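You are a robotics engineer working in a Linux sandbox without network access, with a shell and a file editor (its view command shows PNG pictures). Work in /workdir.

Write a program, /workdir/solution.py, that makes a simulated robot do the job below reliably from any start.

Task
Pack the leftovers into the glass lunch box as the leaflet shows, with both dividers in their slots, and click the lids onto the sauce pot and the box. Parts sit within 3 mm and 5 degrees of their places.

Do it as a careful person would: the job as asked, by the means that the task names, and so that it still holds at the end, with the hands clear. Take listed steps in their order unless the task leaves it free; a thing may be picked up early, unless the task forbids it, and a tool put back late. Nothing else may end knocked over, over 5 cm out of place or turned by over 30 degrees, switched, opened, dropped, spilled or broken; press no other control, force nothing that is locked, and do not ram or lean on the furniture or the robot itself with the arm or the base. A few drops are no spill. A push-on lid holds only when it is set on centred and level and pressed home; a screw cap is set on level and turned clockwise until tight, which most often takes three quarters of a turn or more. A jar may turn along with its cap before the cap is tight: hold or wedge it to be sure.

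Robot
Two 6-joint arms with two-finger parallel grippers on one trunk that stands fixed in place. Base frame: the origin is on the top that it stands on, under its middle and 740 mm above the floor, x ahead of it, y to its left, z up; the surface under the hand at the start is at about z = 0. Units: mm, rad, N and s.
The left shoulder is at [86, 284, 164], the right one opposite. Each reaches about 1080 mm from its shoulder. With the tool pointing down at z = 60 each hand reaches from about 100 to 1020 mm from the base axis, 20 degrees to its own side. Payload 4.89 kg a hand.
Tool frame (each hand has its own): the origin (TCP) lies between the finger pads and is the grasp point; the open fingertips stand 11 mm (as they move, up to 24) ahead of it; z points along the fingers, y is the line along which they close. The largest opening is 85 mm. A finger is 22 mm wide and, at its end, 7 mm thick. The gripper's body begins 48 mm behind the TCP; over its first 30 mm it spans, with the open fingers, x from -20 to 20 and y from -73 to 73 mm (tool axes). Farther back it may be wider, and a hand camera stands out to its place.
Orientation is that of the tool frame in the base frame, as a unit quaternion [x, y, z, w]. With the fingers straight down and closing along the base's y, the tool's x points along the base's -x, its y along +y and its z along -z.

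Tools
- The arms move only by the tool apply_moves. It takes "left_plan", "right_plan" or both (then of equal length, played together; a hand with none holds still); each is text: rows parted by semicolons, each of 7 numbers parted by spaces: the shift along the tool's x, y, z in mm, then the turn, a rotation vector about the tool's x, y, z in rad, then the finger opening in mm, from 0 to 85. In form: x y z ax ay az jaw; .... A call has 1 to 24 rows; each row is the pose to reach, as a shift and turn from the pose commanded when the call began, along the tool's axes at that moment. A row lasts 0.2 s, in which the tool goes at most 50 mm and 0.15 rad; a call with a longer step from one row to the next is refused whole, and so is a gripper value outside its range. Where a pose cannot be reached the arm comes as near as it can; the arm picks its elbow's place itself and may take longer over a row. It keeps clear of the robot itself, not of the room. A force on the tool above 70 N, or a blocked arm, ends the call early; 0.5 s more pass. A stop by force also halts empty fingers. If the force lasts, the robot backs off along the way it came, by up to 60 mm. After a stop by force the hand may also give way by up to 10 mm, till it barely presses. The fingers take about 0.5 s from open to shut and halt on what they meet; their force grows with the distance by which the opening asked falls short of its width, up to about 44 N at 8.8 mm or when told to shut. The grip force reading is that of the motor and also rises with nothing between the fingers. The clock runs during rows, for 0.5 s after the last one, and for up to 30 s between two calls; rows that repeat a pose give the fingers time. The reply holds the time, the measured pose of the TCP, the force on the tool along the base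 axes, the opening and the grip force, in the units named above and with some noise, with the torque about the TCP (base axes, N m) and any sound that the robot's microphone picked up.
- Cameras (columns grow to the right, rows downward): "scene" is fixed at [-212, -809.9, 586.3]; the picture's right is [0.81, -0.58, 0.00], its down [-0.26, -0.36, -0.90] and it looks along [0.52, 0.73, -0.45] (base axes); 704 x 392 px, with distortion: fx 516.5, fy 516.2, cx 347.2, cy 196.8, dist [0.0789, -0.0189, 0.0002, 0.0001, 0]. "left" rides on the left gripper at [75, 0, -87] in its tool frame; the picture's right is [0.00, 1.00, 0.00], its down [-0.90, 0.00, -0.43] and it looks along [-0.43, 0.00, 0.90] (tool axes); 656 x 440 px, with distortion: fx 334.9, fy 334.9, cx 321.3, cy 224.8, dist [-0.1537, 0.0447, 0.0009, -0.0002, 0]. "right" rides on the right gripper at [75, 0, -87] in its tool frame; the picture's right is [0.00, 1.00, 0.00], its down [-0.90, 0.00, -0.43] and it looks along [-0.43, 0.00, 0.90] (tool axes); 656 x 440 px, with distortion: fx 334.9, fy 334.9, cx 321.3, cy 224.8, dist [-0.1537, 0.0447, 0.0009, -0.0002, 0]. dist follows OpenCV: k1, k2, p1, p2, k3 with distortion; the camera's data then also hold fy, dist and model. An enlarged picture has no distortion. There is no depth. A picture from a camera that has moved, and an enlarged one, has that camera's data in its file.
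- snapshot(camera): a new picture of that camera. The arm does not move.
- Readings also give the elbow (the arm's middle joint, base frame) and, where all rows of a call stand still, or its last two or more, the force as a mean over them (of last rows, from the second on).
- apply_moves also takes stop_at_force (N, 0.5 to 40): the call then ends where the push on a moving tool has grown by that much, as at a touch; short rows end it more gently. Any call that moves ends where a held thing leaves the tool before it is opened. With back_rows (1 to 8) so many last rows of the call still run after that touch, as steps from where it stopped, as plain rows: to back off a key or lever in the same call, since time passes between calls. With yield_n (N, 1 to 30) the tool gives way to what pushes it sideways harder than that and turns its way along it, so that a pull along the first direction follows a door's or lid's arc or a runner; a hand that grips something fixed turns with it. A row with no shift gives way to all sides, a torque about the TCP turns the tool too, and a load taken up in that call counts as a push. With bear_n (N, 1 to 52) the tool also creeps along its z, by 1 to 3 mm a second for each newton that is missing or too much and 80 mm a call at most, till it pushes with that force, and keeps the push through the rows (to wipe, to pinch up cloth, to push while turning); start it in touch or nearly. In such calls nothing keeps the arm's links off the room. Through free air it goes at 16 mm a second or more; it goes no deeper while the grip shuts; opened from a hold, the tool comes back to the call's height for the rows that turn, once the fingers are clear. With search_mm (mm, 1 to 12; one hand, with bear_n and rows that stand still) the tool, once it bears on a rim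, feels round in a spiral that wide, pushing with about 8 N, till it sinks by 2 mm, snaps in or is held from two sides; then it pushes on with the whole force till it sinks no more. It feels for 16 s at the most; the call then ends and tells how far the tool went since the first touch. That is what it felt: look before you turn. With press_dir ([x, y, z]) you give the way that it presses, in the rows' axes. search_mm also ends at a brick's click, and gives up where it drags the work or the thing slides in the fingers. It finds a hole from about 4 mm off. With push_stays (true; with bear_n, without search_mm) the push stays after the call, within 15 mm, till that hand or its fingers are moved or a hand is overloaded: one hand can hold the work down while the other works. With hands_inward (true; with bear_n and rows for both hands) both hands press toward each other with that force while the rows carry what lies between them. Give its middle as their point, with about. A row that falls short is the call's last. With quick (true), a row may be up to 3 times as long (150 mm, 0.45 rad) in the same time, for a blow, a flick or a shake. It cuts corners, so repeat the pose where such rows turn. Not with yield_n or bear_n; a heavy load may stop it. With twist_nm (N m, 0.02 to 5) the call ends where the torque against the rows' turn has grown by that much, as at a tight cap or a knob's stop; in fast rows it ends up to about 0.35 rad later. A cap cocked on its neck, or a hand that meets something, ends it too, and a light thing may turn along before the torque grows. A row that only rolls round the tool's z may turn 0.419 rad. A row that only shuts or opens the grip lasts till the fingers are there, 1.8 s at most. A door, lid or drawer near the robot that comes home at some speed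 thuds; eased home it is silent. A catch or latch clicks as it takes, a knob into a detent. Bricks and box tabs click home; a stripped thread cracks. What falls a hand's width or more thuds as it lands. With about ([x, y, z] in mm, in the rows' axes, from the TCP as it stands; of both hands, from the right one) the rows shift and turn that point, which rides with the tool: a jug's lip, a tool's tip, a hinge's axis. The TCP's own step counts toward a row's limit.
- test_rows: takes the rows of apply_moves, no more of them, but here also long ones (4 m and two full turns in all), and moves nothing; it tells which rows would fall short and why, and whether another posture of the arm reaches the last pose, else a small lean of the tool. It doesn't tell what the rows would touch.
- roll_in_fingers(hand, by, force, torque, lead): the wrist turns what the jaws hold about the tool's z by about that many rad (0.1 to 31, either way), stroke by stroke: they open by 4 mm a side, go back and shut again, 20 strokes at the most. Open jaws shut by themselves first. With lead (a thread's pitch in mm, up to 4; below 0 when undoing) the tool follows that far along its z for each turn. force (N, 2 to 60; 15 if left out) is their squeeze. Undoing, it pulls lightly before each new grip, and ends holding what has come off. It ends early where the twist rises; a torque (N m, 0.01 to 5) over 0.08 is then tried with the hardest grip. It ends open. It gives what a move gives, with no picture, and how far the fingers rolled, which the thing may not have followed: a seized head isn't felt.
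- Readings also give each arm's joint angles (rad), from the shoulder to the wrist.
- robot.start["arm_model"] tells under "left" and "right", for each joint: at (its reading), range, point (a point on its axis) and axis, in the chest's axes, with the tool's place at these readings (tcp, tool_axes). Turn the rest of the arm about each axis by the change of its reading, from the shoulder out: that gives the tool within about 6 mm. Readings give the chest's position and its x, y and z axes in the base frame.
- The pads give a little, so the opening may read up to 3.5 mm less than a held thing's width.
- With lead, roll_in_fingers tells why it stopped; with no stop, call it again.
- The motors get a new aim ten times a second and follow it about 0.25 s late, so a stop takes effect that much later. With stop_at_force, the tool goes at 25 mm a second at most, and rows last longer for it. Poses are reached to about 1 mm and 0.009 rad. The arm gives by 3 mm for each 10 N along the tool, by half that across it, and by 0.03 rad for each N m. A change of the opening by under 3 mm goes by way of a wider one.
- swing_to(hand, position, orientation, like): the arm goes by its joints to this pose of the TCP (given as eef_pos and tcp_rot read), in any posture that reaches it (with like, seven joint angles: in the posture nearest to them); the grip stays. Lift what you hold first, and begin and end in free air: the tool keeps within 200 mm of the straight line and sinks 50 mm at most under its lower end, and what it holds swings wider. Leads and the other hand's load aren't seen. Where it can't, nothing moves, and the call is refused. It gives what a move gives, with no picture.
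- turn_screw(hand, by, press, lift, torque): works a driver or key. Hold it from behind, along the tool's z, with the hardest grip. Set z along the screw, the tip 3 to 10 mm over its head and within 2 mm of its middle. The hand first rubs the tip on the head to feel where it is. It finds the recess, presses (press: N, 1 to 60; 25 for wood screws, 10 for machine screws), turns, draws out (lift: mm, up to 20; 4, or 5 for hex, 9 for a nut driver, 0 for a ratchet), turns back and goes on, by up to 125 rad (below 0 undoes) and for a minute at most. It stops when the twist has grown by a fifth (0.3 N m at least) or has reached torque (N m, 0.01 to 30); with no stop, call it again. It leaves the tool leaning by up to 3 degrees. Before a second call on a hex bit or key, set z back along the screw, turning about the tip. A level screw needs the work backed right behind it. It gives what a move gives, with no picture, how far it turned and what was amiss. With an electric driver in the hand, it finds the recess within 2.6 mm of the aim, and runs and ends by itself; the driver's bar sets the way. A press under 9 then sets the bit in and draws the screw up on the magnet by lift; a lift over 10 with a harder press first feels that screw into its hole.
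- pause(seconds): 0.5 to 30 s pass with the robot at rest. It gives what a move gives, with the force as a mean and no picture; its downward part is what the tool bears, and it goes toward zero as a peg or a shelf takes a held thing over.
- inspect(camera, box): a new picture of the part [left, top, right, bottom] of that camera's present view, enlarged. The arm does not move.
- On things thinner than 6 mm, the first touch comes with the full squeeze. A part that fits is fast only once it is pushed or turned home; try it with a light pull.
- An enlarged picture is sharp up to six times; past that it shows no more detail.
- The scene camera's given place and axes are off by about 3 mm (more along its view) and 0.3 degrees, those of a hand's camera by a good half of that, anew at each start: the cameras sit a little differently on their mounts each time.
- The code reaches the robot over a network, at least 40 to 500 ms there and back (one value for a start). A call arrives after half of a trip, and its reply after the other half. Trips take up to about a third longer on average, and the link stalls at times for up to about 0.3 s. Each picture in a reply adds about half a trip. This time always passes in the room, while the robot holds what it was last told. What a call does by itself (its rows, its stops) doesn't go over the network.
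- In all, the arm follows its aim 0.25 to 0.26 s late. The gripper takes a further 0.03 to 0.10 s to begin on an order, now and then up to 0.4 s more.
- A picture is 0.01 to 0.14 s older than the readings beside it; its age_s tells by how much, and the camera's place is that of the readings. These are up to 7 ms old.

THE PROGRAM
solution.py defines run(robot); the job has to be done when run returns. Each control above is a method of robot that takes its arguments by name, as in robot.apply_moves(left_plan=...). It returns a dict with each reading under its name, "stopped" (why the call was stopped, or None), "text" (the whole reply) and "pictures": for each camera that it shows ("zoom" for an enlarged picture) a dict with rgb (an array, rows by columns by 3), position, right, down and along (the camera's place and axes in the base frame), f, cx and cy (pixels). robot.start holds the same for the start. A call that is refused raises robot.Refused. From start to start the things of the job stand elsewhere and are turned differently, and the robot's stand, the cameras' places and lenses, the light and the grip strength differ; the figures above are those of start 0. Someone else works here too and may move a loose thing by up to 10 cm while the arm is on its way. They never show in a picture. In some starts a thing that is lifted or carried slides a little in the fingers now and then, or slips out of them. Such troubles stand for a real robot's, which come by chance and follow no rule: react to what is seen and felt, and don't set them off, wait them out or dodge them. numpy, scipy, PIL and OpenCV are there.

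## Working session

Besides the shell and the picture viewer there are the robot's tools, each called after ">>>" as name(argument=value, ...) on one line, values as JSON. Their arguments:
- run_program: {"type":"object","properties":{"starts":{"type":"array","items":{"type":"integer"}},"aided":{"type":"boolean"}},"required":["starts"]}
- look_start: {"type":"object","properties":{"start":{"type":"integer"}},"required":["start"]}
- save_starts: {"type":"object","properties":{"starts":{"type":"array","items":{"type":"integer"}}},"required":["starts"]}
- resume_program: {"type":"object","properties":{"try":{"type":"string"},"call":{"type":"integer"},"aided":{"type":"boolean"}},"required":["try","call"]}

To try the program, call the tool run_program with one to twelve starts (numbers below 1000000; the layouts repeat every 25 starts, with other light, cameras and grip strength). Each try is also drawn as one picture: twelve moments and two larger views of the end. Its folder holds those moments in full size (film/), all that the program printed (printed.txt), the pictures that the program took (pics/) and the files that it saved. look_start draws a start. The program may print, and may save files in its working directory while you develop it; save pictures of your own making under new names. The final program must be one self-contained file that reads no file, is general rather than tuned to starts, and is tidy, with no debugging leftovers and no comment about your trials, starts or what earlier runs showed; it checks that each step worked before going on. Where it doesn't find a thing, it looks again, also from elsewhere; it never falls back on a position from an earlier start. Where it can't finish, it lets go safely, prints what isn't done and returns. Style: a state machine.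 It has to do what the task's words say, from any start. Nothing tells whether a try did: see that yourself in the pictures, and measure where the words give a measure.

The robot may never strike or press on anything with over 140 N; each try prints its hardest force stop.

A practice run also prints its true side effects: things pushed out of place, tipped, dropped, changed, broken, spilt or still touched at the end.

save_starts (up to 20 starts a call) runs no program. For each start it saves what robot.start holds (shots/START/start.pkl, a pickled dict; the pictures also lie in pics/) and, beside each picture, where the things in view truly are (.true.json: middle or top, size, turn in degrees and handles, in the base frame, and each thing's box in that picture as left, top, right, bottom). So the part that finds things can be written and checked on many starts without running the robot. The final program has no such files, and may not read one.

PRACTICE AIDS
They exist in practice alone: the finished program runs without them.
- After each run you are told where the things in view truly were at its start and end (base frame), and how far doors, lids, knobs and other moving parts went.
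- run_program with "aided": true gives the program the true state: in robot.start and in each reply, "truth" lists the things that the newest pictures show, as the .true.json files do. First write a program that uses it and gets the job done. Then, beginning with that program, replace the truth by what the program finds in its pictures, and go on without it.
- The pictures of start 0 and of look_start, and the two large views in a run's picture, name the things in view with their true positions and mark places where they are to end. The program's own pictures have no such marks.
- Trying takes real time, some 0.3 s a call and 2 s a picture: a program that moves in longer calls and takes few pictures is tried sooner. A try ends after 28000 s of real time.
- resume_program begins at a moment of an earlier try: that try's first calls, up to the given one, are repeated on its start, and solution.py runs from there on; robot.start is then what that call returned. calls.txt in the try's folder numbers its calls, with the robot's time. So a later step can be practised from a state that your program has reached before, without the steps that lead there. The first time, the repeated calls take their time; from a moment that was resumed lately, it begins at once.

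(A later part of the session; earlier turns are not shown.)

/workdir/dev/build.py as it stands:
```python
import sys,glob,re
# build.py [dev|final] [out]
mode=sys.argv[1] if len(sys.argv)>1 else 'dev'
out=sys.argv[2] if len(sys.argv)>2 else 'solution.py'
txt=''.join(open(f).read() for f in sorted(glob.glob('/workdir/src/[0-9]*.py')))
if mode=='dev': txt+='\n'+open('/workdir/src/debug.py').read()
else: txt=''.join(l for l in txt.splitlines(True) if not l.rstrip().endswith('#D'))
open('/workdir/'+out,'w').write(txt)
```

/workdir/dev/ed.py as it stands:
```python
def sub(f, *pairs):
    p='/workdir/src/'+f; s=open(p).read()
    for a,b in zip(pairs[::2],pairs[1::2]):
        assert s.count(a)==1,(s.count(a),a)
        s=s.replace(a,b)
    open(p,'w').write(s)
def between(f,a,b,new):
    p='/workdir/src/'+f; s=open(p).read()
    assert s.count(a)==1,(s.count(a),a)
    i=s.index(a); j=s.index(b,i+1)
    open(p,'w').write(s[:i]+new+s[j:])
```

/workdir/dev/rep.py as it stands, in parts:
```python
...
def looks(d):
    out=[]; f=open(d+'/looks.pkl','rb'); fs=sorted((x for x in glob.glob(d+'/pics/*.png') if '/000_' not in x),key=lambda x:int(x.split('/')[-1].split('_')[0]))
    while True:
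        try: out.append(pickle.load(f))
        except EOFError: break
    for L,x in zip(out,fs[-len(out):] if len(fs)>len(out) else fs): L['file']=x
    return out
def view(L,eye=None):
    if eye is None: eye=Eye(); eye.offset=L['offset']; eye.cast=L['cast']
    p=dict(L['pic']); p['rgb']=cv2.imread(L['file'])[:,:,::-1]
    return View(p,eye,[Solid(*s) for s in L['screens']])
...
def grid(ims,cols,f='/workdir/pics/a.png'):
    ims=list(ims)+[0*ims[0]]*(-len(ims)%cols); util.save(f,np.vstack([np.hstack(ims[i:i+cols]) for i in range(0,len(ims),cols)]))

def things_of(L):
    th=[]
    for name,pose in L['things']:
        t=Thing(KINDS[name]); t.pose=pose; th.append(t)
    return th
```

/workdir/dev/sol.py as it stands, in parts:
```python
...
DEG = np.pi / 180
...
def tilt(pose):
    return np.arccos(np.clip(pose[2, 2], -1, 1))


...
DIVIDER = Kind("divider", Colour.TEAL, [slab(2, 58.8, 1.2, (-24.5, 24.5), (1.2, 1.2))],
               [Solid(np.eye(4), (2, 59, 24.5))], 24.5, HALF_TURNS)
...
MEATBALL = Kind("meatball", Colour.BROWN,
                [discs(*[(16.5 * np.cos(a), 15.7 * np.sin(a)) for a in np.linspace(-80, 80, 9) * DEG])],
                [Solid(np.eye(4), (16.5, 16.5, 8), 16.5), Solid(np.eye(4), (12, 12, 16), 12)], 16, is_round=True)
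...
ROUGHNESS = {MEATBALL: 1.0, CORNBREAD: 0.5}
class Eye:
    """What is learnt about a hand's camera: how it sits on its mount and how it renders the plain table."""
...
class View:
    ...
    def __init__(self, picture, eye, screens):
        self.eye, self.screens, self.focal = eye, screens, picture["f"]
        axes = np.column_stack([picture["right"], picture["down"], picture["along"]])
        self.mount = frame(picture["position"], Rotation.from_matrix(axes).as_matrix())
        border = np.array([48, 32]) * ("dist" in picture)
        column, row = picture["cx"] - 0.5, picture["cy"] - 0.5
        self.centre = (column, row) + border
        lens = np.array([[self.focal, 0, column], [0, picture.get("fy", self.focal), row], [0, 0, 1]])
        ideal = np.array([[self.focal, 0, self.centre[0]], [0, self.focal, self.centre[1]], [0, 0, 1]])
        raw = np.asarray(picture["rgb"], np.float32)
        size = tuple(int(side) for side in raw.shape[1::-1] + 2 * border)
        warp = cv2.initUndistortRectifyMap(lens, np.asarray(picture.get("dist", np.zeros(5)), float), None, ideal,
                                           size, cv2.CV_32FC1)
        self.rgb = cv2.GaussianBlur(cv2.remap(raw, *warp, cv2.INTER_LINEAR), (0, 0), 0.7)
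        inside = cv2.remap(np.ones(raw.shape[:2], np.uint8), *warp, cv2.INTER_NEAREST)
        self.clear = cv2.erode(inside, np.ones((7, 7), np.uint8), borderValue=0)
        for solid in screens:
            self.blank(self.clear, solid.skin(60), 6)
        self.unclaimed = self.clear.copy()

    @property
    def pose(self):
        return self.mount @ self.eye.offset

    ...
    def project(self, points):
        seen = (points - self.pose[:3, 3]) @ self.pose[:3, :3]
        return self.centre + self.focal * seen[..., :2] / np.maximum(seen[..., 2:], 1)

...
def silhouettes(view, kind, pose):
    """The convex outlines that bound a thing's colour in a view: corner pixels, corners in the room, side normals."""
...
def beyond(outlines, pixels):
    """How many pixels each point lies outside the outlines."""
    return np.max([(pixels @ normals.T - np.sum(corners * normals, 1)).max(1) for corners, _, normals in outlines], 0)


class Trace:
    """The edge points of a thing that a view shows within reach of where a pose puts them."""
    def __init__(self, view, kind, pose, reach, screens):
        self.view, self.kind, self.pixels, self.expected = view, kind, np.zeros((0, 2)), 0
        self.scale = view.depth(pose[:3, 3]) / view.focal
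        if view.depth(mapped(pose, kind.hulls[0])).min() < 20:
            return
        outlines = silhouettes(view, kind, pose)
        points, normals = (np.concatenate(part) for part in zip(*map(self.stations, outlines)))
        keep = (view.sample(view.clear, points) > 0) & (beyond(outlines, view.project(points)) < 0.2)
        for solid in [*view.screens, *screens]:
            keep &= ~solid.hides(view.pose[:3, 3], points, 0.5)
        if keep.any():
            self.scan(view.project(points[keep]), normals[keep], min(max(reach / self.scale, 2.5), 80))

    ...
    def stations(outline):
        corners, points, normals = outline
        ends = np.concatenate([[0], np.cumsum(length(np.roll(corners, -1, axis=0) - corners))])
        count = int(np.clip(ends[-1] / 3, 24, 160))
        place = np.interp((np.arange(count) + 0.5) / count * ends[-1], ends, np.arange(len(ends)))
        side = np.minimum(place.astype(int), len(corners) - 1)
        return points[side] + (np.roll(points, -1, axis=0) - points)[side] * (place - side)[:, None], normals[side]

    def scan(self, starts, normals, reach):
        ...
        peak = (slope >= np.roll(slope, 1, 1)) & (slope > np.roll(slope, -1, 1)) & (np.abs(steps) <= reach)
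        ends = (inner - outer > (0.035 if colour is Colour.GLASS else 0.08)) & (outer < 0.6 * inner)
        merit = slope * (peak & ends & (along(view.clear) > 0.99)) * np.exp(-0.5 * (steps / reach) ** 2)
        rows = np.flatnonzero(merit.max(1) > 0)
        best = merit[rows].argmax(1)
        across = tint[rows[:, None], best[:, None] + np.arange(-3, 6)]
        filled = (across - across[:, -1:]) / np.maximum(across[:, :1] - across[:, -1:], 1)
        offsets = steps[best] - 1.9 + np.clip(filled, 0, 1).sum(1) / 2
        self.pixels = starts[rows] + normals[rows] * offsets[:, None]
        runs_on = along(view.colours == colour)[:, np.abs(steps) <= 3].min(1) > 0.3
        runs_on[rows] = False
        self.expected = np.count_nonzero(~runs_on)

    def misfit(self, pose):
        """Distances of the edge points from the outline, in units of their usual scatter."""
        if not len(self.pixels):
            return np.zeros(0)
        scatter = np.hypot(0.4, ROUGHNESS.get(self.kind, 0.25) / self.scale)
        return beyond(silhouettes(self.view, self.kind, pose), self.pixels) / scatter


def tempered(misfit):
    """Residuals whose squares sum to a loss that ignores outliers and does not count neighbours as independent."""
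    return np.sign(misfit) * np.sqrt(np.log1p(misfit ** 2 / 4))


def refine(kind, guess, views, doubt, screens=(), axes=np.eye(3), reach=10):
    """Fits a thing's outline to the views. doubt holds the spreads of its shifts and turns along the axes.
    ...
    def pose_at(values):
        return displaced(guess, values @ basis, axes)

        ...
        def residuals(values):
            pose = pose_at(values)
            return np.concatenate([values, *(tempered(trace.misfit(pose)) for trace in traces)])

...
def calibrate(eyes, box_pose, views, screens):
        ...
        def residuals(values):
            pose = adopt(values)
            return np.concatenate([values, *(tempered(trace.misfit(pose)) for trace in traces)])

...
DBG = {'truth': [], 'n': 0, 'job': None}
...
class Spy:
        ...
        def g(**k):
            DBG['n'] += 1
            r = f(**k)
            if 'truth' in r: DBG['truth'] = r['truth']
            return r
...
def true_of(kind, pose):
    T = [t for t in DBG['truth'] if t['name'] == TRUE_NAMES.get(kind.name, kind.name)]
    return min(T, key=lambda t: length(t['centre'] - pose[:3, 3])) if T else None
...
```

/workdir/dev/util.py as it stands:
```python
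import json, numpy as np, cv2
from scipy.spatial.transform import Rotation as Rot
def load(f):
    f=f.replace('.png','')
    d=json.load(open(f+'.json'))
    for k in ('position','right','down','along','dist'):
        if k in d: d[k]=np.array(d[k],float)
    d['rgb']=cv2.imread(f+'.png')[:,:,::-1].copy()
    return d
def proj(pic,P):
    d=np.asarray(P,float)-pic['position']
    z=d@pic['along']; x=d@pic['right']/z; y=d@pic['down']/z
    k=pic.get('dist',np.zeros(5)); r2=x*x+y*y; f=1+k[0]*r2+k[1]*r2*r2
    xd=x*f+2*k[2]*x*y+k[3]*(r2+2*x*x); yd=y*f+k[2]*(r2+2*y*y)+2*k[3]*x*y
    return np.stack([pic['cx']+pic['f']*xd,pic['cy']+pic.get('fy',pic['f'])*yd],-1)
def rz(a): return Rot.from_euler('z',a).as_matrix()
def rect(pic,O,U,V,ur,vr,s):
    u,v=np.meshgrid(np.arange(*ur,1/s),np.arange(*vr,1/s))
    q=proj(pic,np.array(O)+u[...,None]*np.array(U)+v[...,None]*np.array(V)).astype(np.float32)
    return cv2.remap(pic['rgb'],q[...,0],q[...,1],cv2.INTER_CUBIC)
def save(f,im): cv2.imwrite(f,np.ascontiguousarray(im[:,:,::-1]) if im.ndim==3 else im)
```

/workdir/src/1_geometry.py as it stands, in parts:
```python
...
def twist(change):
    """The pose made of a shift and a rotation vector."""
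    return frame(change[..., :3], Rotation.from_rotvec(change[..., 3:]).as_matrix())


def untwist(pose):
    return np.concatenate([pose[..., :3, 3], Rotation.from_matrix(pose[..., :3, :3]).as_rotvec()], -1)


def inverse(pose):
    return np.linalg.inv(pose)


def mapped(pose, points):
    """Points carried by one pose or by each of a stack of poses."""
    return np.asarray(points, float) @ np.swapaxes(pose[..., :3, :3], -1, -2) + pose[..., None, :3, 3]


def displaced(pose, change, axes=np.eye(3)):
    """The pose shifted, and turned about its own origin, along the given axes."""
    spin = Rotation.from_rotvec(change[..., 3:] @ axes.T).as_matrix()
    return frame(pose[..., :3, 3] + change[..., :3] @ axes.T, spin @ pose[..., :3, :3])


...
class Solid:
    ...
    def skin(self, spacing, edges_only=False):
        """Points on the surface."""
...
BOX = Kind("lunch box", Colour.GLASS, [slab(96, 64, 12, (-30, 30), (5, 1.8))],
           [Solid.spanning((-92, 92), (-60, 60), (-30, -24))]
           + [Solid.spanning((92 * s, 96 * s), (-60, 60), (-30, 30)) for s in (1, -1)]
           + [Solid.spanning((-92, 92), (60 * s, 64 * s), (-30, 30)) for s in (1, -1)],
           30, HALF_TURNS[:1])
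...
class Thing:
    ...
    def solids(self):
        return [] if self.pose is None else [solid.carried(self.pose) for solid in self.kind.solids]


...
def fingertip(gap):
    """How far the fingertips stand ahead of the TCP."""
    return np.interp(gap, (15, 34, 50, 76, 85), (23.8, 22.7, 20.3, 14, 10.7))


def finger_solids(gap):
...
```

View /workdir/pics/a.png

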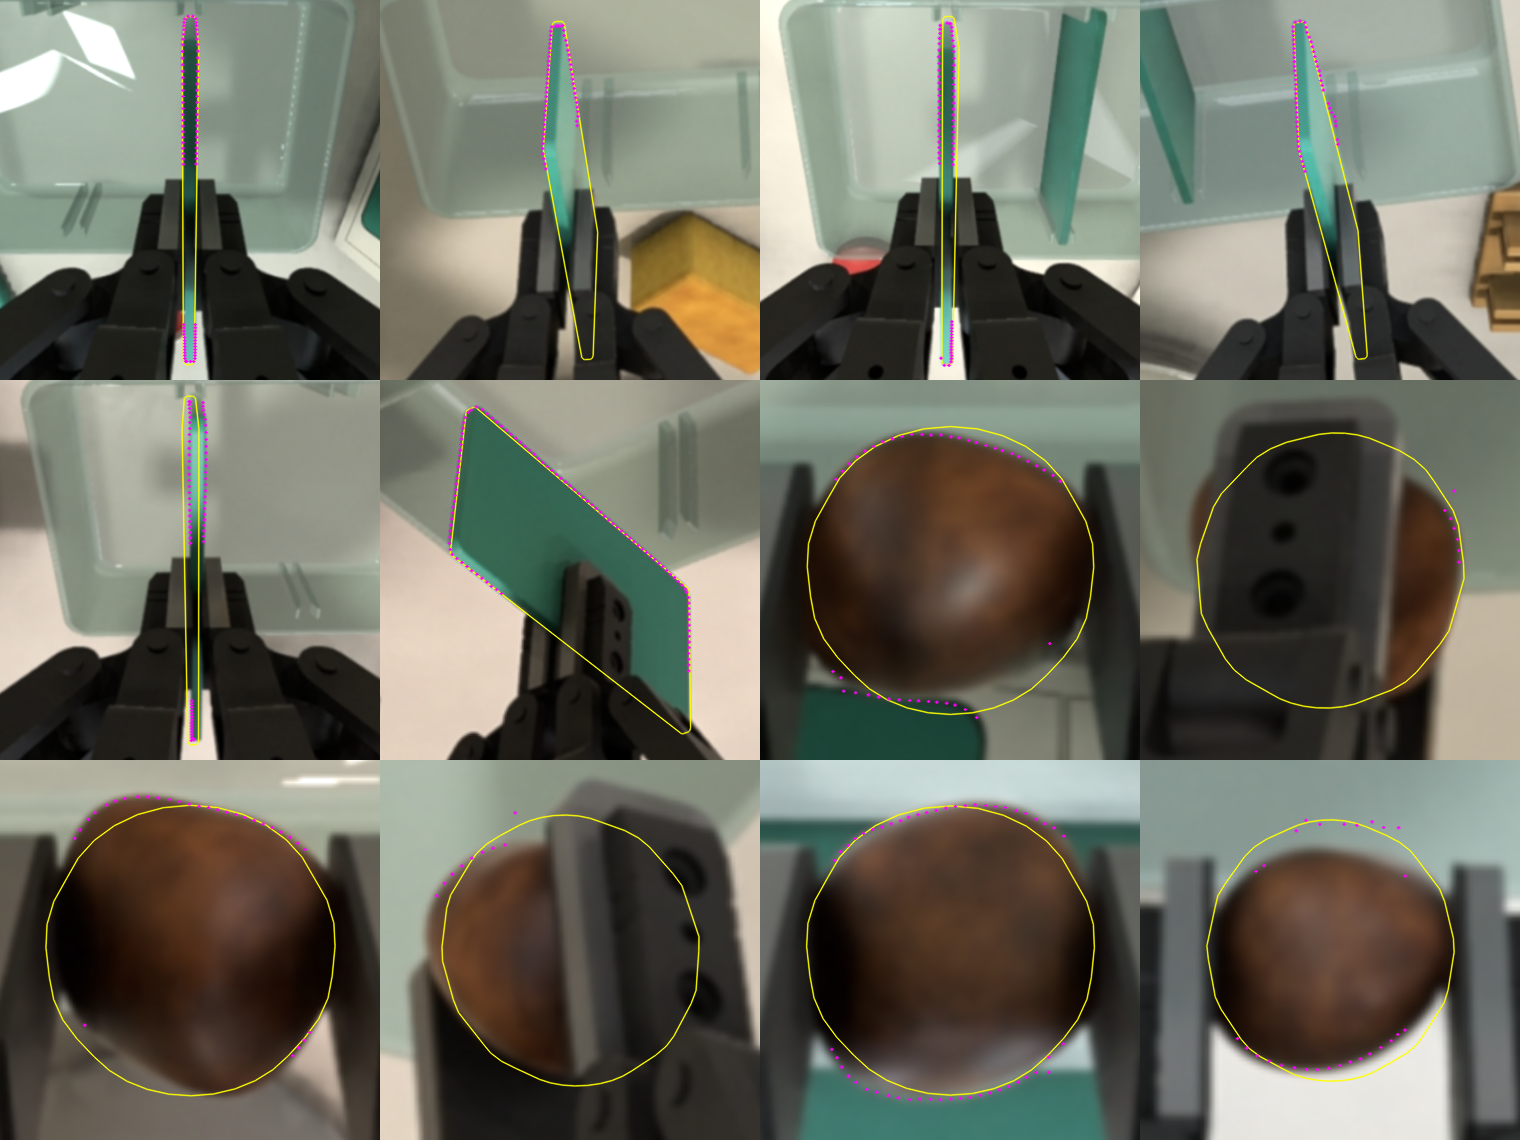

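```bash
cd /workdir/dev; cat > u5.py <<'E'
from rep import *
for s in (7,5,0,9):
    Ls=looks(f'/workdir/runs/015_start{s}')
    k=next(i for i,L in enumerate(Ls) if not np.allclose(L['offset'],np.eye(4)))
    eyes={}
    for L in Ls[k:]:
        e=Eye(); e.offset=L['offset']; e.cast=L['cast']; eyes.setdefault(L['arm'],e)
    th=things_of(Ls[k]); box=th[3]; sol=[x for t in th if t is not box for x in t.solids()]
    print('start',s,{a:(untwist(e.offset)*[1,1,1,1e3,1e3,1e3]).round(1) for a,e in eyes.items()})
    Z=[L for L in Ls if 'zoom' in L['file']][:2]
    for L in Ls[:k]+Z:
        v=view(L,eyes[L['arm']]); p,q=refine(BOX,box.pose,[v],(5,5,0,0,0,.1),sol); 
        if q: 
            tr=Trace(v,BOX,p,2,sol); m=beyond(silhouettes(v,BOX,p),tr.pixels)
            print('  ',L['n'],L['arm'][0],L['tool'][:3,3].round(),'d',(p-box.pose)[:2,3].round(1),'q%.2f'%q,'n',len(m),'dil %.2f mm'%(np.median(m)*tr.scale),'px',v.project(box.pose[:3,3]).round())
E
python3 u5.py | tr -s ' '
```

```text
start 7 {'right': array([-1.4, -1.4, 1.3, -3.5, -3.3, 2.3]), 'left': array([-1.1, -0.9, 3.1, -6.3, 3.2, 2. ])}
 6 l [339. 300. 430.] d [0.1 0. ] q0.95 n 149 dil -0.54 mm px [183. 202.]
 8 l [399. 79. 429.] d [-0.2 -0.4] q0.96 n 142 dil -0.40 mm px [325. 163.]
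 10 l [400. 80. 430.] d [-0.6 -0.4] q0.98 n 52 dil -0.19 mm px [313. -22.]
 12 l [400. 299. 431.] d [-0.4 0.5] q0.95 n 58 dil -0.30 mm px [118. -24.]
 14 r [ 340. -299. 430.] d [-0.2 0.3] q0.81 n 150 dil -1.00 mm px [576. 202.]
 16 r [401. -80. 430.] d [ 0. -0.] q0.94 n 142 dil -1.07 mm px [431. 163.]
 18 r [401. -81. 430.] d [-0.6 0.8] q0.94 n 53 dil -0.77 mm px [452. -21.]
 20 r [ 399. -300. 430.] d [-0.2 0.6] q0.92 n 59 dil -0.47 mm px [646. -23.]
 24 l [214. 12. 178.] d [-0. -0.1] q0.99 n 155 dil 0.12 mm px [364. 219.]
 26 l [198. 21. 178.] d [-0.3 -0.4] q1.00 n 160 dil -0.08 mm px [374. 221.]
 28 l [199. 3. 177.] d [-0.5 0.2] q0.99 n 159 dil -0.19 mm px [367. 227.]
 32 r [212. 10. 178.] d [0.7 0.2] q0.98 n 156 dil 0.13 mm px [367. 221.]
 34 r [198. 4. 177.] d [0.2 0.2] q0.93 n 146 dil 0.03 mm px [374. 227.]
 36 r [200. 22. 177.] d [0.4 0.1] q0.99 n 154 dil 0.10 mm px [376. 223.]
 50 l [400. 340. 330.] d [-1.4 -3.8] q0.96 n 135 dil 0.20 mm px [324. 178.]
 77 l [400. 340. 330.] d [-1.4 -3.7] q0.98 n 139 dil 0.16 mm px [324. 197.]
start 5 {'left': array([ 0.4, -2.1, -1.2, 1.3, 0.9, -1.5]), 'right': array([ 1. , -0.1, 0.1, 2.1, -7.2, -1.2])}
 6 l [340. 301. 429.] d [ 0. -0.] q1.00 n 90 dil -0.20 mm px [199. 311.]
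 8 l [398. 79. 430.] d [ 0. -0.2] q1.00 n 142 dil -0.12 mm px [344. 274.]
 10 l [400. 80. 431.] d [-0. -0.2] q1.00 n 160 dil -0.16 mm px [341. 133.]
 12 l [402. 299. 432.] d [-0.1 0.2] q0.97 n 160 dil -0.26 mm px [181. 135.]
 14 r [ 341. -300. 432.] d [-0.1 0.1] q0.86 n 116 dil -0.31 mm px [596. 309.]
 16 r [400. -80. 430.] d [-0.2 1. ] q0.97 n 119 dil -0.38 mm px [450. 272.]
 18 r [399. -80. 429.] d [-0.1 0.2] q0.91 n 160 dil -0.42 mm px [459. 132.]
 20 r [ 399. -299. 430.] d [ 0.2 -0. ] q0.86 n 159 dil -0.83 mm px [617. 134.]
 24 l [380. 45. 179.] d [-0.1 -0.1] q1.00 n 160 dil 0.05 mm px [366. 229.]
 26 l [364. 48. 177.] d [-0.3 -0.1] q0.99 n 159 dil 0.07 mm px [366. 224.]
 28 l [370. 31. 178.] d [-0.5 -0. ] q1.00 n 160 dil -0.00 mm px [371. 227.]
 32 r [381. 39. 177.] d [0.5 0.2] q0.99 n 152 dil 0.08 mm px [373. 229.]
 34 r [364. 33. 178.] d [0.1 0. ] q0.97 n 155 dil 0.14 mm px [375. 222.]
 36 r [370. 51. 178.] d [ 0.4 -0.1] q0.99 n 147 dil 0.02 mm px [368. 224.]
 57 r [ 400. -320. 331.] d [1.1 1.2] q0.97 n 149 dil -0.16 mm px [342. 163.]
 95 r [ 400. -320. 331.] d [0.9 1. ] q0.97 n 149 dil -0.15 mm px [343. 165.]
start 0 {'left': array([ 0.1, -0.7, -2.1, 1.2, -1. , -0.2]), 'right': array([ 2. , -0.7, 3.3, -2. , -2.7, -1.6])}
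 6 l [341. 299. 431.] d [0.2 0.1] q0.98 n 98 dil -0.32 mm px [160. 310.]
 8 l [400. 80. 426.] d [-0.3 -0.2] q1.00 n 143 dil -0.15 mm px [303. 271.]
 10 l [400. 79. 432.] d [-0. -0.2] q1.00 n 160 dil -0.37 mm px [299. 135.]
 12 l [400. 301. 430.] d [-0. 0.1] q0.97 n 160 dil -0.35 mm px [136. 131.]
 14 r [ 342. -300. 431.] d [0.4 0.5] q0.86 n 98 dil -0.30 mm px [553. 309.]
 16 r [401. -80. 428.] d [-0.3 0. ] q1.00 n 144 dil -0.05 mm px [409. 270.]
 18 r [398. -80. 431.] d [ 0. -0.] q1.00 n 160 dil -0.20 mm px [412. 132.]
 20 r [ 400. -302. 430.] d [0.4 0.5] q0.89 n 160 dil -0.94 mm px [574. 131.]
 24 l [378. -18. 179.] d [-0.1 -0.1] q1.00 n 155 dil 0.13 mm px [367. 224.]
 26 l [362. -10. 178.] d [-0. -0.3] q0.98 n 145 dil -0.14 mm px [367. 226.]
 28 l [367. -28. 178.] d [-0.3 -0.3] q0.99 n 154 dil 0.12 mm px [369. 223.]
 32 r [381. -22. 178.] d [0.3 0.6] q0.99 n 159 dil -0.15 mm px [369. 227.]
 34 r [362. -24. 177.] d [0.1 0. ] q1.00 n 160 dil 0.14 mm px [366. 220.]
 36 r [366. -8. 179.] d [0.7 0.6] q1.00 n 160 dil 0.07 mm px [366. 225.]
 55 r [ 400. -380. 329.] d [1. 3.1] q0.89 n 137 dil 0.07 mm px [325. 183.]
 81 r [ 400. -380. 329.] d [0.9 3.1] q0.97 n 144 dil 0.06 mm px [325. 201.]
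start 9 {'right': array([ 0.7, 1. , -1. , 1.9, -0.8, 0.7]), 'left': array([-0.7, -1.1, 1.9, 1. , -3.1, -1.5])}
 6 l [340. 301. 432.] d [ 0.3 -0.2] q0.96 n 129 dil -0.43 mm px [116. 332.]
 8 l [401. 79. 428.] d [-0. 0.1] q0.98 n 116 dil -0.26 mm px [262. 293.]
 10 l [400. 80. 431.] d [-0.1 0.1] q0.97 n 160 dil -0.27 mm px [254. 158.]
 12 l [401. 299. 430.] d [-0.2 -0.2] q0.97 n 160 dil -0.33 mm px [ 95. 158.]
 14 r [ 341. -301. 430.] d [0.3 2. ] q0.72 n 109 dil -0.49 mm px [512. 330.]
 16 r [400. -79. 430.] d [-0.2 -0.3] q1.00 n 143 dil -0.17 mm px [364. 292.]
 18 r [400. -80. 430.] d [-0. -0.2] q1.00 n 157 dil -0.16 mm px [365. 158.]
 20 r [ 400. -299. 430.] d [0.2 0.5] q0.88 n 159 dil -0.47 mm px [521. 156.]
 24 l [413. -80. 178.] d [-0.1 0.2] q1.00 n 155 dil -0.20 mm px [373. 226.]
 26 l [396. -77. 178.] d [-0.1 0.4] q0.99 n 155 dil 0.13 mm px [368. 224.]
 28 l [401. -95. 178.] d [0.1 0.9] q0.99 n 148 dil 0.04 mm px [371. 224.]
 32 r [410. -89. 177.] d [-0. -0.3] q0.99 n 156 dil -0.13 mm px [367. 221.]
 34 r [394. -91. 178.] d [ 0.1 -0.3] q0.98 n 156 dil 0.11 mm px [370. 222.]
 36 r [402. -73. 178.] d [ 0.2 -0.5] q0.99 n 150 dil -0.08 mm px [368. 225.]
 49 l [399. 279. 331.] d [-1. 1.4] q0.93 n 149 dil -0.31 mm px [325. 178.]
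 73 r [ 400. -440. 330.] d [0.6 0.1] q0.97 n 149 dil -0.18 mm px [320. 173.]
```

```bash
cd /workdir/dev; cat > u6.py <<'E'
from rep import *
for s,a,b in ((7,208,221),(8,154,167),(9,135,147),(6,233,245)):
    Ls=looks(f'/workdir/runs/015_start{s}')
    for L in Ls:
        if not a<=L['n']<=b or L['tool'][2,3]<300: continue
        th=things_of(L); box=th[3]; sol=[x for t in th if t is not box for x in t.solids()]
        v=view(L); p,q=refine(BOX,box.pose,[v],(5,5,0,0,0,.1),sol); 
        print(s,L['n'],L['arm'][0],L['file'][-8:-4],L['tool'][:3,3].round(),'d',(p-box.pose)[:2,3].round(1),'q%.2f'%q,[round(L['pic'][k],1) for k in('f','cx','cy')],np.round(L['pic']['along'],4))
E
python3 u6.py | tr -s ' '
```

```text
7 209 r zoom [ 401. -359. 330.] d [-0.5 2.8] q1.00 [1121.2, 321.6, -178.9] [-0.2667 0.5159 -0.8141]
7 217 r ight [ 401. -359. 330.] d [-0.9 4.1] q0.92 [334.9, 321.3, 224.8] [-0.2667 0.5159 -0.8141]
7 220 r zoom [ 401. -359. 330.] d [-0.6 2.9] q1.00 [1122.0, 325.3, -179.0] [-0.2668 0.5159 -0.8141]
8 155 r zoom [ 398. -382. 330.] d [ 1.1 -0.8] q0.96 [1132.6, 327.1, -146.5] [-0.1941 0.5459 -0.815 ]
8 163 r ight [ 398. -382. 330.] d [ 1.1 -0.7] q0.98 [334.9, 321.3, 224.8] [-0.1941 0.5459 -0.815 ]
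8 166 r zoom [ 398. -382. 330.] d [ 1.1 -0.8] q0.95 [1123.6, 327.1, -141.8] [-0.1941 0.5459 -0.815 ]
9 136 r zoom [ 400. -440. 330.] d [-0. 0.2] q0.97 [1145.1, 319.8, -103.5] [ 0.0075 0.5788 -0.8154]
9 143 r ight [ 400. -440. 330.] d [0.3 1.7] q0.87 [334.9, 321.3, 224.8] [ 0.0075 0.5788 -0.8154]
9 146 r zoom [ 400. -440. 330.] d [0.1 0.2] q0.96 [1145.1, 319.8, -103.5] [ 0.0075 0.5788 -0.8154]
6 234 r zoom [ 400. -402. 328.] d [0.2 2. ] q0.99 [1025.3, 333.8, -123.3] [-0.2551 0.5211 -0.8144]
6 242 r ight [ 400. -402. 328.] d [0.1 3.3] q0.84 [334.9, 321.3, 224.8] [-0.2551 0.5211 -0.8145]
6 245 r zoom [ 400. -402. 328.] d [-0. 2.2] q0.99 [1025.3, 333.8, -123.3] [-0.2552 0.5211 -0.8144]
```

```bash
cd /workdir/dev; cat > u7.py <<'E'
from rep import *
ims=[]
def edge(v,shade,pts,way):
    # offset in mm along way at which the shade rises
    st=np.arange(-4,4.01,.2); P=pts[:,None]+st[:,None]*way
    px=v.project(mapped(v.tool,P.reshape(-1,3))).reshape(len(pts),-1,2).astype(np.float32)
    pr=cv2.remap(shade,px,None,cv2.INTER_LINEAR).mean(0); g=np.maximum(np.gradient(pr),0)**3
    return (g@st)/g.sum()
for d in sorted(glob.glob('/workdir/runs/01[45]_*')):
    Ls=looks(d); k=next(i for i,L in enumerate(Ls) if not np.allclose(L['offset'],np.eye(4)))
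    o=d[-8:]
    for arm in('left','right'):
        L=next(L for L in Ls[k:] if L['arm']==arm); e=Eye(); e.offset=L['offset']; e.cast=L['cast']
        M=[L for L in Ls[:k] if L['arm']==arm]; vs=[view(L,e) for L in M]; v=vs[0]; v.tool=M[0]['tool']; g=np.mean([L['gap'] for L in M])
        shade=np.percentile([x.rgb[...,1] for x in vs],70,axis=0).astype(np.float32); tip=fingertip(g)
        for off in (e.offset,np.eye(4)):
            e.offset=off; r=[]
            for s in(1,-1):
                r.append(edge(v,shade,np.array([(-11,s*g/2,tip-z) for z in range(3,20,2)]),np.array([0,-s,0])))
                r.append(edge(v,shade,np.array([(11,s*(g/2+y),tip) for y in (2.5,3.5,4.5)]),np.array([1,0,0])))
            o+=f' | {arm[0]} y {(r[2]-r[0])/2:5.2f} x {(r[1]+r[3])/2:5.2f}'
        if len(ims)<2:
            im=np.dstack([shade]*3).astype(np.uint8); im=cv2.resize(im,None,fx=3,fy=3)
            for so in finger_solids(g)[::5]:
                for p in v.project(mapped(v.tool,so.skin(3,True))): cv2.circle(im,tuple(int(x) for x in p*3+1),1,(255,0,0),-1)
            ims.append(im[780:1250,600:1620])
    print(o)
grid(ims,1)
E
python3 u7.py
```

```text
_start12 | l y  0.67 x -2.52 | l y  2.34 x -3.82 | r y  1.00 x -0.64 | r y  0.37 x -2.00
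4_start3 | l y  0.33 x -0.86 | l y -1.62 x -1.92 | r y -0.72 x -1.39 | r y -1.52 x -2.08
5_start0 | l y -0.34 x -1.91 | l y -0.29 x -2.58 | r y  0.43 x -2.17 | r y -1.37 x -3.35
5_start1 | l y -0.97 x -0.99 | l y -0.60 x -1.71 | r y -0.76 x -2.65 | r y  0.74 x -2.05
_start10 | l y -0.75 x -1.24 | l y -1.31 x -1.62 | r y -0.61 x -1.69 | r y -1.07 x  0.55
_start11 | l y  0.32 x -1.95 | l y  1.32 x -3.64 | r y -0.38 x -1.22 | r y -3.00 x -0.85
_start13 | l y -0.08 x -1.07 | l y  0.07 x -0.70 | r y -0.96 x -1.36 | r y -0.71 x -3.92
5_start2 | l y -0.66 x -2.15 | l y -1.24 x -3.93 | r y -0.63 x -3.11 | r y  1.37 x -3.33
5_start4 | l y  1.28 x -1.17 | l y  0.29 x -1.36 | r y -0.11 x -0.74 | r y -0.59 x -2.52
5_start5 | l y -0.12 x -1.92 | l y -0.76 x -3.95 | r y  0.81 x -3.20 | r y  0.61 x -3.65
5_start6 | l y -0.39 x -1.90 | l y  1.94 x -1.58 | r y  0.06 x -2.58 | r y -0.53 x -3.63
5_start7 | l y -1.01 x -1.62 | l y -0.20 x -2.30 | r y  0.46 x -2.82 | r y  2.41 x -3.84
5_start8 | l y -0.64 x -1.81 | l y  1.45 x -1.48 | r y -0.56 x -3.04 | r y -3.17 x -3.64
5_start9 | l y -0.09 x -2.09 | l y  0.88 x -3.77 | r y -0.28 x -2.11 | r y -0.85 x -1.02
```

View /workdir/pics/a.png

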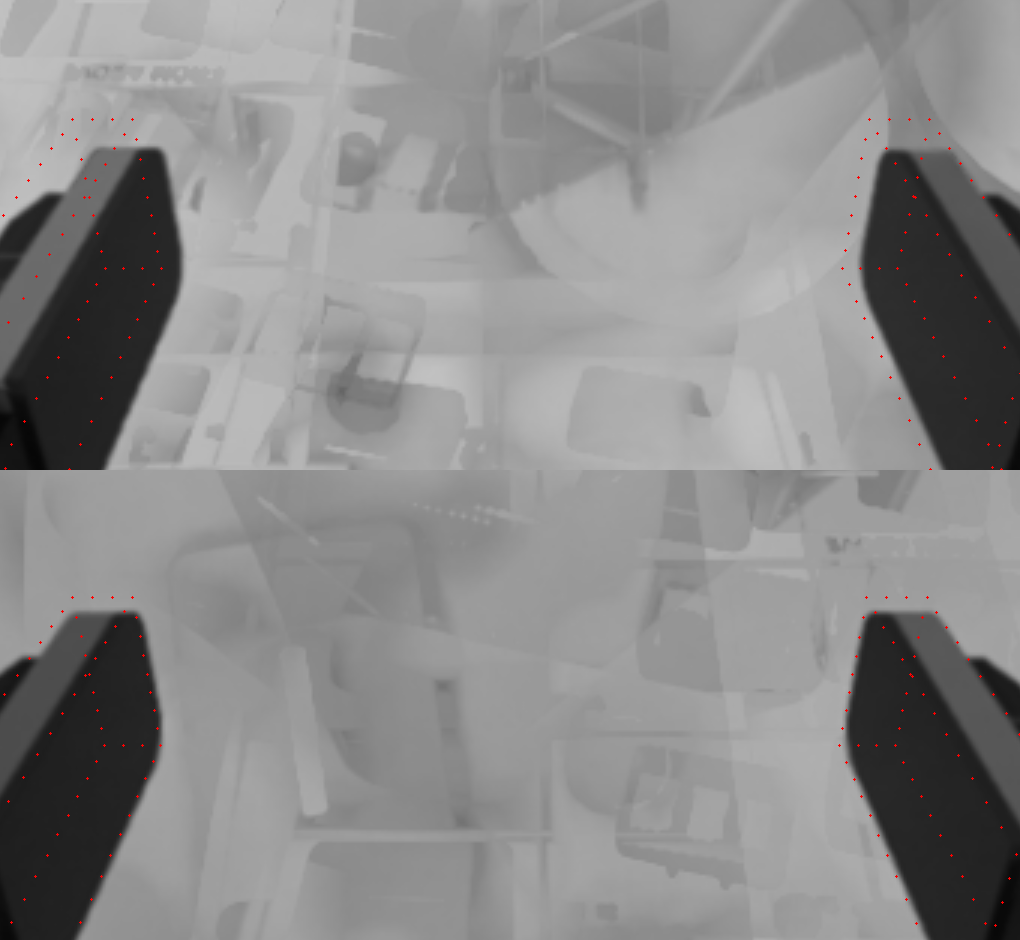

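```bash
cd /workdir/dev; cat > u8.py <<'E'
from rep import *
exec(open('u7.py').read().split('for d in')[0])
def cal(e,box,views,sol,extra):
    spread=np.array([1.4,1.4,2.8,.0025,.0025,.0025]); x=np.zeros(12); M=[v.mount for v in views]
    def adopt(x):
        e.offset=twist(x[3:9]*spread)
        for v,m in zip(views,M): v.mount=displaced(v.tool,np.r_[0,0,0,x[9:]*extra])@inverse(v.tool)@m
        return displaced(box,np.array([5*x[0],5*x[1],0,0,0,.05*x[2]]))
    for reach in (6,2):
        tr=[Trace(v,BOX,adopt(x),reach,sol) for v in views]
        def res(x):
            p=adopt(x); return np.concatenate([x,*(tempered(t.misfit(p)) for t in tr)])
        r=least_squares(res,x,method='lm',max_nfev=200,xtol=1e-4,ftol=1e-5); x=r.x
    p=adopt(x)
    for v,m in zip(views,M): v.mount=m
    return p,x[9:]*extra,r.cost
R={}
for d in sorted(glob.glob('/workdir/runs/01[45]_*')):
    Ls=looks(d); k=next(i for i,L in enumerate(Ls) if not np.allclose(L['offset'],np.eye(4)))
    th=things_of(Ls[k]); box=th[3]; sol=[x for t in th if t is not box for x in t.solids()]
    for arm in('left','right'):
        o=d[-7:]+arm[0]
        L=next(L for L in Ls[k:] if L['arm']==arm); e=Eye(); e.offset=L['offset']; e.cast=L['cast']
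        M=[L for L in Ls[:k] if L['arm']==arm]; vs=[view(L,e) for L in M]; v=vs[0]; g=np.mean([L['gap'] for L in M])
        for x,L in zip(vs,M): x.tool=L['tool']
        shade=np.percentile([x.rgb[...,1] for x in vs],70,axis=0).astype(np.float32); tip=fingertip(g)
        for name,use,ex in (('close',vs[-3:],0),('all',vs,0),('tilt',vs,.004)):
            p,t,c=cal(e,box.pose,use,sol,ex); r=[]
            for s in(1,-1):
                r.append(edge(v,shade,np.array([(-11,s*g/2,tip-z) for z in range(3,20,2)]),np.array([0,-s,0])))
                r.append(edge(v,shade,np.array([(9,s*(g/2+y),tip) for y in (2.5,3.5,4.5)]),np.array([1,0,0])))
            R.setdefault(name,[]).append([(r[2]-r[0])/2,(r[1]+r[3])/2,(r[0]+r[2])/2,c])
            if name!='all': o+=f' | y {(r[2]-r[0])/2:4.1f} x {(r[1]+r[3])/2:4.1f} box {(p-box.pose)[:2,3].round(1)}'
        print(' '.join((o+f' {(t*1e3).round(1)}').split()))
for n,r in R.items(): print(n,np.mean(r,0).round(2),np.std(r,0).round(2))
E
python3 u8.py
```

```text
start12l | y 0.6 x -0.8 box [ 0.4 -0.2] | y 0.6 x -0.6 box [ 0.5 -0.5] [-1.9 -0.6 0.1]
start12r | y 0.6 x 0.5 box [-0.5 0.2] | y 0.8 x 1.1 box [-0.7 0.1] [-1.1 1.5 -0.9]
_start3l | y -0.1 x 0.2 box [-0. 0.6] | y -0.2 x 0.9 box [0.2 0.5] [-0.2 -1.5 0.4]
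_start3r | y -0.6 x 0.8 box [ 0.2 -0.2] | y -0.6 x 0.9 box [ 0. -0.3] [-0.1 1.3 -0.5]
_start0l | y -0.4 x -0.1 box [-0.2 -0.2] | y -0.3 x -0.1 box [ 0. -0.4] [-0.7 -1.4 -1.1]
_start0r | y 0.1 x -0.7 box [0.4 0.4] | y -0.1 x -0.6 box [0.9 0.2] [-1. -3.6 1.3]
_start1l | y -0.8 x 1.1 box [-0.4 0.1] | y -0.9 x 0.8 box [-0.4 0.2] [ 0.9 -0.1 -0.8]
_start1r | y -0.5 x -0.3 box [ 0.5 -0.1] | y -0.8 x -0.2 box [0.7 0.2] [ 2.1 -1. 3.7]
start10l | y -0.6 x 0.1 box [-0.3 -0. ] | y -0.8 x 0.5 box [ 0. -0.3] [-1.8 -2.2 -3.6]
start10r | y -0.4 x -0.2 box [0.3 0. ] | y -0.4 x 0.2 box [0.4 0.1] [ 0.5 -1.4 -2.2]
start11l | y 0.2 x 0.1 box [0.1 0.1] | y 0.2 x 0.4 box [-0.2 -0.2] [-2. 2. -1.2]
start11r | y -0.4 x 0.5 box [-0.1 -0.2] | y -0.2 x 0.5 box [ 0.1 -0. ] [ 0.7 -0.9 -1.7]
start13l | y -0.2 x 0.5 box [-0.1 0.3] | y -0.3 x 0.6 box [0.1 0.2] [-0.5 -1.7 -0.7]
start13r | y -0.9 x 0.6 box [ 0.1 -0.3] | y -0.9 x 0.7 box [ 0.3 -0.3] [-0.3 -1. 0.1]
_start2l | y -0.5 x -0.1 box [-0.4 0.1] | y -0.5 x -0.0 box [-0.4 0.2] [ 1. -0.1 -1.5]
_start2r | y -0.6 x -0.7 box [ 0.4 -0. ] | y -0.3 x -0.6 box [0.5 0.1] [ 1. -0.2 -1.7]
_start4l | y 0.7 x 0.7 box [0.2 0.5] | y 1.0 x 0.9 box [0.5 0.3] [-0.9 -2.3 -0. ]
_start4r | y -0.2 x 1.1 box [-0.1 -0.4] | y -0.1 x 1.1 box [ 0.1 -0.5] [-1. -1.6 0.2]
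_start5l | y -0.0 x -0.0 box [-0.3 -0.1] | y -0.2 x -0.1 box [-0.4 -0.2] [-0.5 0.6 -0.8]
_start5r | y 0.4 x -1.0 box [0.4 0.1] | y 0.4 x -0.9 box [ 0.4 -0.1] [-1.2 0. 2.8]
_start6l | y 0.1 x -0.4 box [-0.3 -0.1] | y -0.2 x -0.1 box [-0.2 -0.2] [-0.6 -0.9 -2.8]
_start6r | y -0.2 x -0.7 box [0.3 0.1] | y 0.1 x -0.4 box [0.3 0.2] [ 0. 0.3 -2.3]
_start7l | y -0.5 x -0.8 box [-0.3 -0.2] | y -0.7 x -0.1 box [ 0.2 -0.3] [-0.8 -3.1 -2.8]
_start7r | y 0.6 x -1.4 box [0.4 0.2] | y 0.5 x -1.1 box [0.7 0.3] [ 0.5 -1.6 -2.1]
_start8l | y -0.5 x 0.2 box [-0.4 0.1] | y -0.4 x 0.2 box [-0.6 0.3] [ 1.7 1.2 -1.8]
_start8r | y -0.8 x -0.7 box [ 0.4 -0.1] | y -0.5 x -0.6 box [0.1 0.1] [1. 1.7 0.3]
_start9l | y -0.5 x 0.3 box [-0.1 0.5] | y -0.5 x 0.6 box [-0.6 0.2] [-2.3 3.2 -0.2]
_start9r | y -0.4 x 0.5 box [ 0.1 -0.4] | y -0.4 x 0.5 box [-0.3 -0.6] [-1.5 2.7 0.7]
close [-0.21 -0.03 -0.21 25.97] [0.44 0.64 0.24 9.95]
all [-0.22  0.16 -0.32 80.52] [ 0.57  0.64  0.24 24.63]
tilt [-0.2   0.16 -0.32 77.76] [ 0.49  0.62  0.23 23.81]
```

```bash
cd /workdir/dev; cp sol.py sol_old.py; python3 - <<'E'
from ed import *
sub('2_vision.py','''        self.unclaimed = self.clear.copy()

    @property''','''        self.unclaimed, self.slack = self.clear.copy(), 0.25

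    @property''',
'''        count = int(np.clip(ends[-1] / 3, 24, 160))
''','''        count = int(np.clip(ends[-1] / 2, 24, 240))
''',
'''        self.pixels = starts[rows] + normals[rows] * offsets[:, None]
''','''        self.pixels = starts[rows] + normals[rows] * offsets[:, None]
        self.weights = 1 / np.sqrt(1 + np.sum(normals[rows] @ normals[rows].T > 0.9, axis=1) / 8)
''','''        self.view, self.kind, self.pixels, self.expected = view, kind, np.zeros((0, 2)), 0
''','''        self.view, self.kind, self.pixels, self.weights, self.expected = view, kind, np.zeros((0, 2)), 1, 0
''','''        scatter = np.hypot(0.4, ROUGHNESS.get(self.kind, 0.25) / self.scale)
        return beyond(silhouettes(self.view, self.kind, pose), self.pixels) / scatter
''','''        scatter = np.hypot(0.4, max(ROUGHNESS.get(self.kind, 0), self.view.slack) / self.scale)
        return beyond(silhouettes(self.view, self.kind, pose), self.pixels) / scatter

    def residuals(self, pose):
        """The points along one side err together, so they share their weight."""
        return self.weights * tempered(self.misfit(pose))
''','''    """Residuals whose squares sum to a loss that ignores outliers and does not count neighbours as independent."""
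    return np.sign(misfit) * np.sqrt(np.log1p(misfit ** 2 / 4))''','''    """Residuals whose squares sum to a loss that allows for outliers."""
    return 2 * np.sign(misfit) * np.sqrt(np.log1p(misfit ** 2 / 4))''',
'''            pose = pose_at(values)
            return np.concatenate([values, *(tempered(trace.misfit(pose)) for trace in traces)])''','''            pose = pose_at(values)
            return np.concatenate([tempered(values), *(trace.residuals(pose) for trace in traces)])''',
'''            pose = adopt(values)
            return np.concatenate([values, *(tempered(trace.misfit(pose)) for trace in traces)])''','''            pose = adopt(values)
            return np.concatenate([values, *(trace.residuals(pose) for trace in traces)])''',
'self.weights = 1 / np.sqrt','self.weights = 0.5 / np.sqrt')
E
python3 build.py dev dev/sol.py; cat > u9.py <<'E'
from rep import *
def tru(L,kind,pose):
    DBG['truth']=L['truth']; t=true_of(kind,pose); return t
E={}
for d in sorted(glob.glob('/workdir/runs/01[45]_*')):
    Ls=looks(d)
    for i,(A,B) in enumerate(zip(Ls,Ls[1:])):
        if 'zoom' not in B['file']: continue
        th=things_of(A); box=th[3]; held=[t for t in th[4:] if t.pose is not None and t.pose[2,3]>72]
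        if not held or held[0].kind is MEATBALL: continue
        part=held[0]; sol=lambda w:[s for t in th if t is not w for s in t.solids()]
        a,b=view(A),view(B); b.slack=.8
        own,q0=refine(BOX,box.pose,[a],(1,1,0,0,0,.01),sol(box),reach=6); box.pose=own
        seen,q=refine(BOX,box.pose,[b],(5,5,0,0,0,0),sol(box)); b.mount=box.pose@inverse(seen)@b.mount
        R=A['tool'][:3,:3]; bias=box.pose[:3,3]-tru(B,BOX,box.pose)['centre']; t=tru(A,part.kind,part.pose)
        pose,qq=refine(part.kind,part.pose,[a,b],(.6,.5,.8,.004,.007,.004*(not part.kind.is_round)),sol(part),R)
        e=lambda p:(p[:3,3]-bias-t['centre'])@R
        o=''
        if part.kind is DIVIDER:
            P=Ls[i-1]; th2=things_of(P); pp=th2[th.index(part)]; p2,q2=refine(DIVIDER,pp.pose,[view(P)],(5,5,0,0,0,.1),[s for x in th2 if x is not pp for s in x.solids()])
            o='pick %.1f'%((p2[:3,3]-bias-tru(P,DIVIDER,p2)['centre'])@P['tool'][:3,0])
        print(' '.join(f"{d[-12:]} {A['n']} {part.kind.name} prior {e(part.pose).round(1)} fit {e(pose).round(1)} tilt {tilt(pose)/DEG:.1f}/{t['tilt']} q{qq:.2f} {o}".split()))
E
python3 u9.py
```

```text
/014_start12 52 divider prior [ 0.2 -0.6 -0.6] fit [0.2 0.2 0.2] tilt 0.4/0 q0.99 pick 0.4
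/014_start12 61 divider prior [-2.5 0.5 -0.5] fit [0. 0.6 0.4] tilt 0.3/0 q0.97 pick 0.8
/014_start12 86 divider prior [ 0.6 -0. 0.2] fit [0.5 0.2 0.8] tilt 0.3/0 q0.96 pick 0.1
/014_start12 210 cornbread prior [-0.7 -0.2 -0.3] fit [-0.3 0.4 -0.4] tilt 0.3/0 q0.99
/014_start12 240 sauce pot prior [ 0.7 0. -0.6] fit [0.5 0.2 0.6] tilt 0.3/0 q0.97
/014_start12 269 pot lid prior [ 1.2 -0.8 0.8] fit [ 0.7 -0.1 0.6] tilt 0.2/0 q0.84
/014_start12 302 box lid prior [ 0.2 0.1 -0.1] fit [-0.2 -0.1 0.9] tilt 0.4/0 q0.97
s/014_start3 52 divider prior [-0.9 -0.1 5.8] fit [-0.2 -0.6 1.3] tilt 0.5/1 q0.95 pick -1.9
s/014_start3 73 divider prior [-0.8 0.8 6.3] fit [-0.8 0.4 1.5] tilt 0.2/0 q0.91 pick -5.9
s/014_start3 202 cornbread prior [ 0.6 -0.8 0.5] fit [-0.1 -0.5 -0. ] tilt 0.2/0 q0.97
s/014_start3 228 sauce pot prior [ 0.3 -2.3 -0.2] fit [-0.4 -1.3 -0.1] tilt 0.4/0 q0.92
s/014_start3 275 pot lid prior [-0.1 -0.4 -0.3] fit [-0.2 -0.1 -0.4] tilt 0.1/0 q0.90
s/014_start3 307 box lid prior [-1.8 -0.2 0. ] fit [-1.1 -0.7 0.9] tilt 0.4/0 q0.99
s/014_start3 313 box lid prior [-1.3 1.6 0.7] fit [-1.7 1.8 1.3] tilt 0.1/1 q0.99
s/014_start3 320 box lid prior [-2.2 2.1 0.8] fit [-2.3 2. 1. ] tilt 0.3/1 q1.00
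s/015_start0 54 divider prior [-0.1 0.6 -0.1] fit [-0.1 0.2 -0.1] tilt 0.3/0 q0.97 pick -0.7
s/015_start0 80 divider prior [ 1.1 -0.1 -3.2] fit [ 1.3 -0.1 0.4] tilt 0.4/0 q0.95 pick 0.5
s/015_start1 53 divider prior [-0.4 0.8 0.2] fit [-0.1 0.2 1.1] tilt 0.1/0 q0.96 pick 0.6
s/015_start1 81 divider prior [ 1.5 0.6 -0.2] fit [ 1.3 -0.1 -0.2] tilt 0.1/0 q0.88 pick -0.5
/015_start10 55 divider prior [ 0.5 -0.5 -0.4] fit [-0.1 -0.1 0.2] tilt 0.4/0 q0.99 pick 0.1
/015_start10 83 divider prior [ 1.7 -0.2 0.3] fit [ 0.2 -0.4 0.9] tilt 0.3/0 q0.89 pick 2.3
/015_start11 52 divider prior [1.7 0.2 0. ] fit [-0.4 0.1 0.3] tilt 0.3/0 q0.96 pick 0.2
/015_start11 106 divider prior [-0.9 -0.5 -0.5] fit [-0.4 0.4 -0.1] tilt 0.1/0 q0.98 pick -1.4
/015_start13 49 divider prior [0.7 0.9 0.4] fit [0.6 0.6 0.8] tilt 0.1/0 q0.90 pick -0.2
/015_start13 80 divider prior [-0.5 0.3 0.1] fit [-0.2 -0.2 1. ] tilt 0.3/1 q0.90 pick -0.2
s/015_start2 49 divider prior [-1. 1.5 -0.3] fit [-0.6 0.8 -0.2] tilt 0.2/0 q0.97 pick -0.3
s/015_start2 73 divider prior [1.6 0.6 0.1] fit [0.4 0.1 0.1] tilt 0.1/0 q0.98 pick 0.2
s/015_start4 52 divider prior [ 1.7 1.1 -0. ] fit [ 1.8 -0.3 0.5] tilt 0.2/0 q0.91 pick -0.7
s/015_start4 80 divider prior [0.6 1.1 0.1] fit [ 0.4 0.4 -0.2] tilt 0.3/0 q0.93 pick 1.2
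s/015_start5 56 divider prior [-0.7 -0.3 0.6] fit [-0.7 -0.2 1.6] tilt 0.1/0 q0.89 pick 0.4
s/015_start5 94 divider prior [-0. 0. 0.2] fit [-0.1 0.2 1.2] tilt 0.4/0 q0.94 pick -0.7
s/015_start6 52 divider prior [0.2 0.6 0.3] fit [0.7 0.3 0.3] tilt 0.2/0 q0.92 pick -0.1
s/015_start6 79 divider prior [-1.2 0.6 -0. ] fit [-0.9 0.3 1.1] tilt 0.1/0 q0.96 pick -3.7
s/015_start7 49 divider prior [-0.4 -1. -0.1] fit [ 1. 0.5 -0.2] tilt 0.1/1 q0.94 pick 1.0
s/015_start7 76 divider prior [-0.5 -0.9 -0.6] fit [0.5 0.4 0.2] tilt 0.7/0 q0.93 pick 0.3
s/015_start8 53 divider prior [ 0.4 -0.4 -0. ] fit [-0.1 -0.4 0.4] tilt 0.4/0 q0.98 pick -0.0
s/015_start8 85 divider prior [ 0.5 0.1 -0. ] fit [-0.1 -0.3 0.3] tilt 0.2/0 q0.97 pick 0.2
s/015_start9 48 divider prior [-0. -0.2 0.1] fit [-0.1 -0.2 -0.2] tilt 0.4/1 q0.85 pick 0.3
s/015_start9 72 divider prior [0.3 0.1 0.3] fit [-0.2 -0.3 1.3] tilt 0.2/0 q0.97 pick 0.2
```

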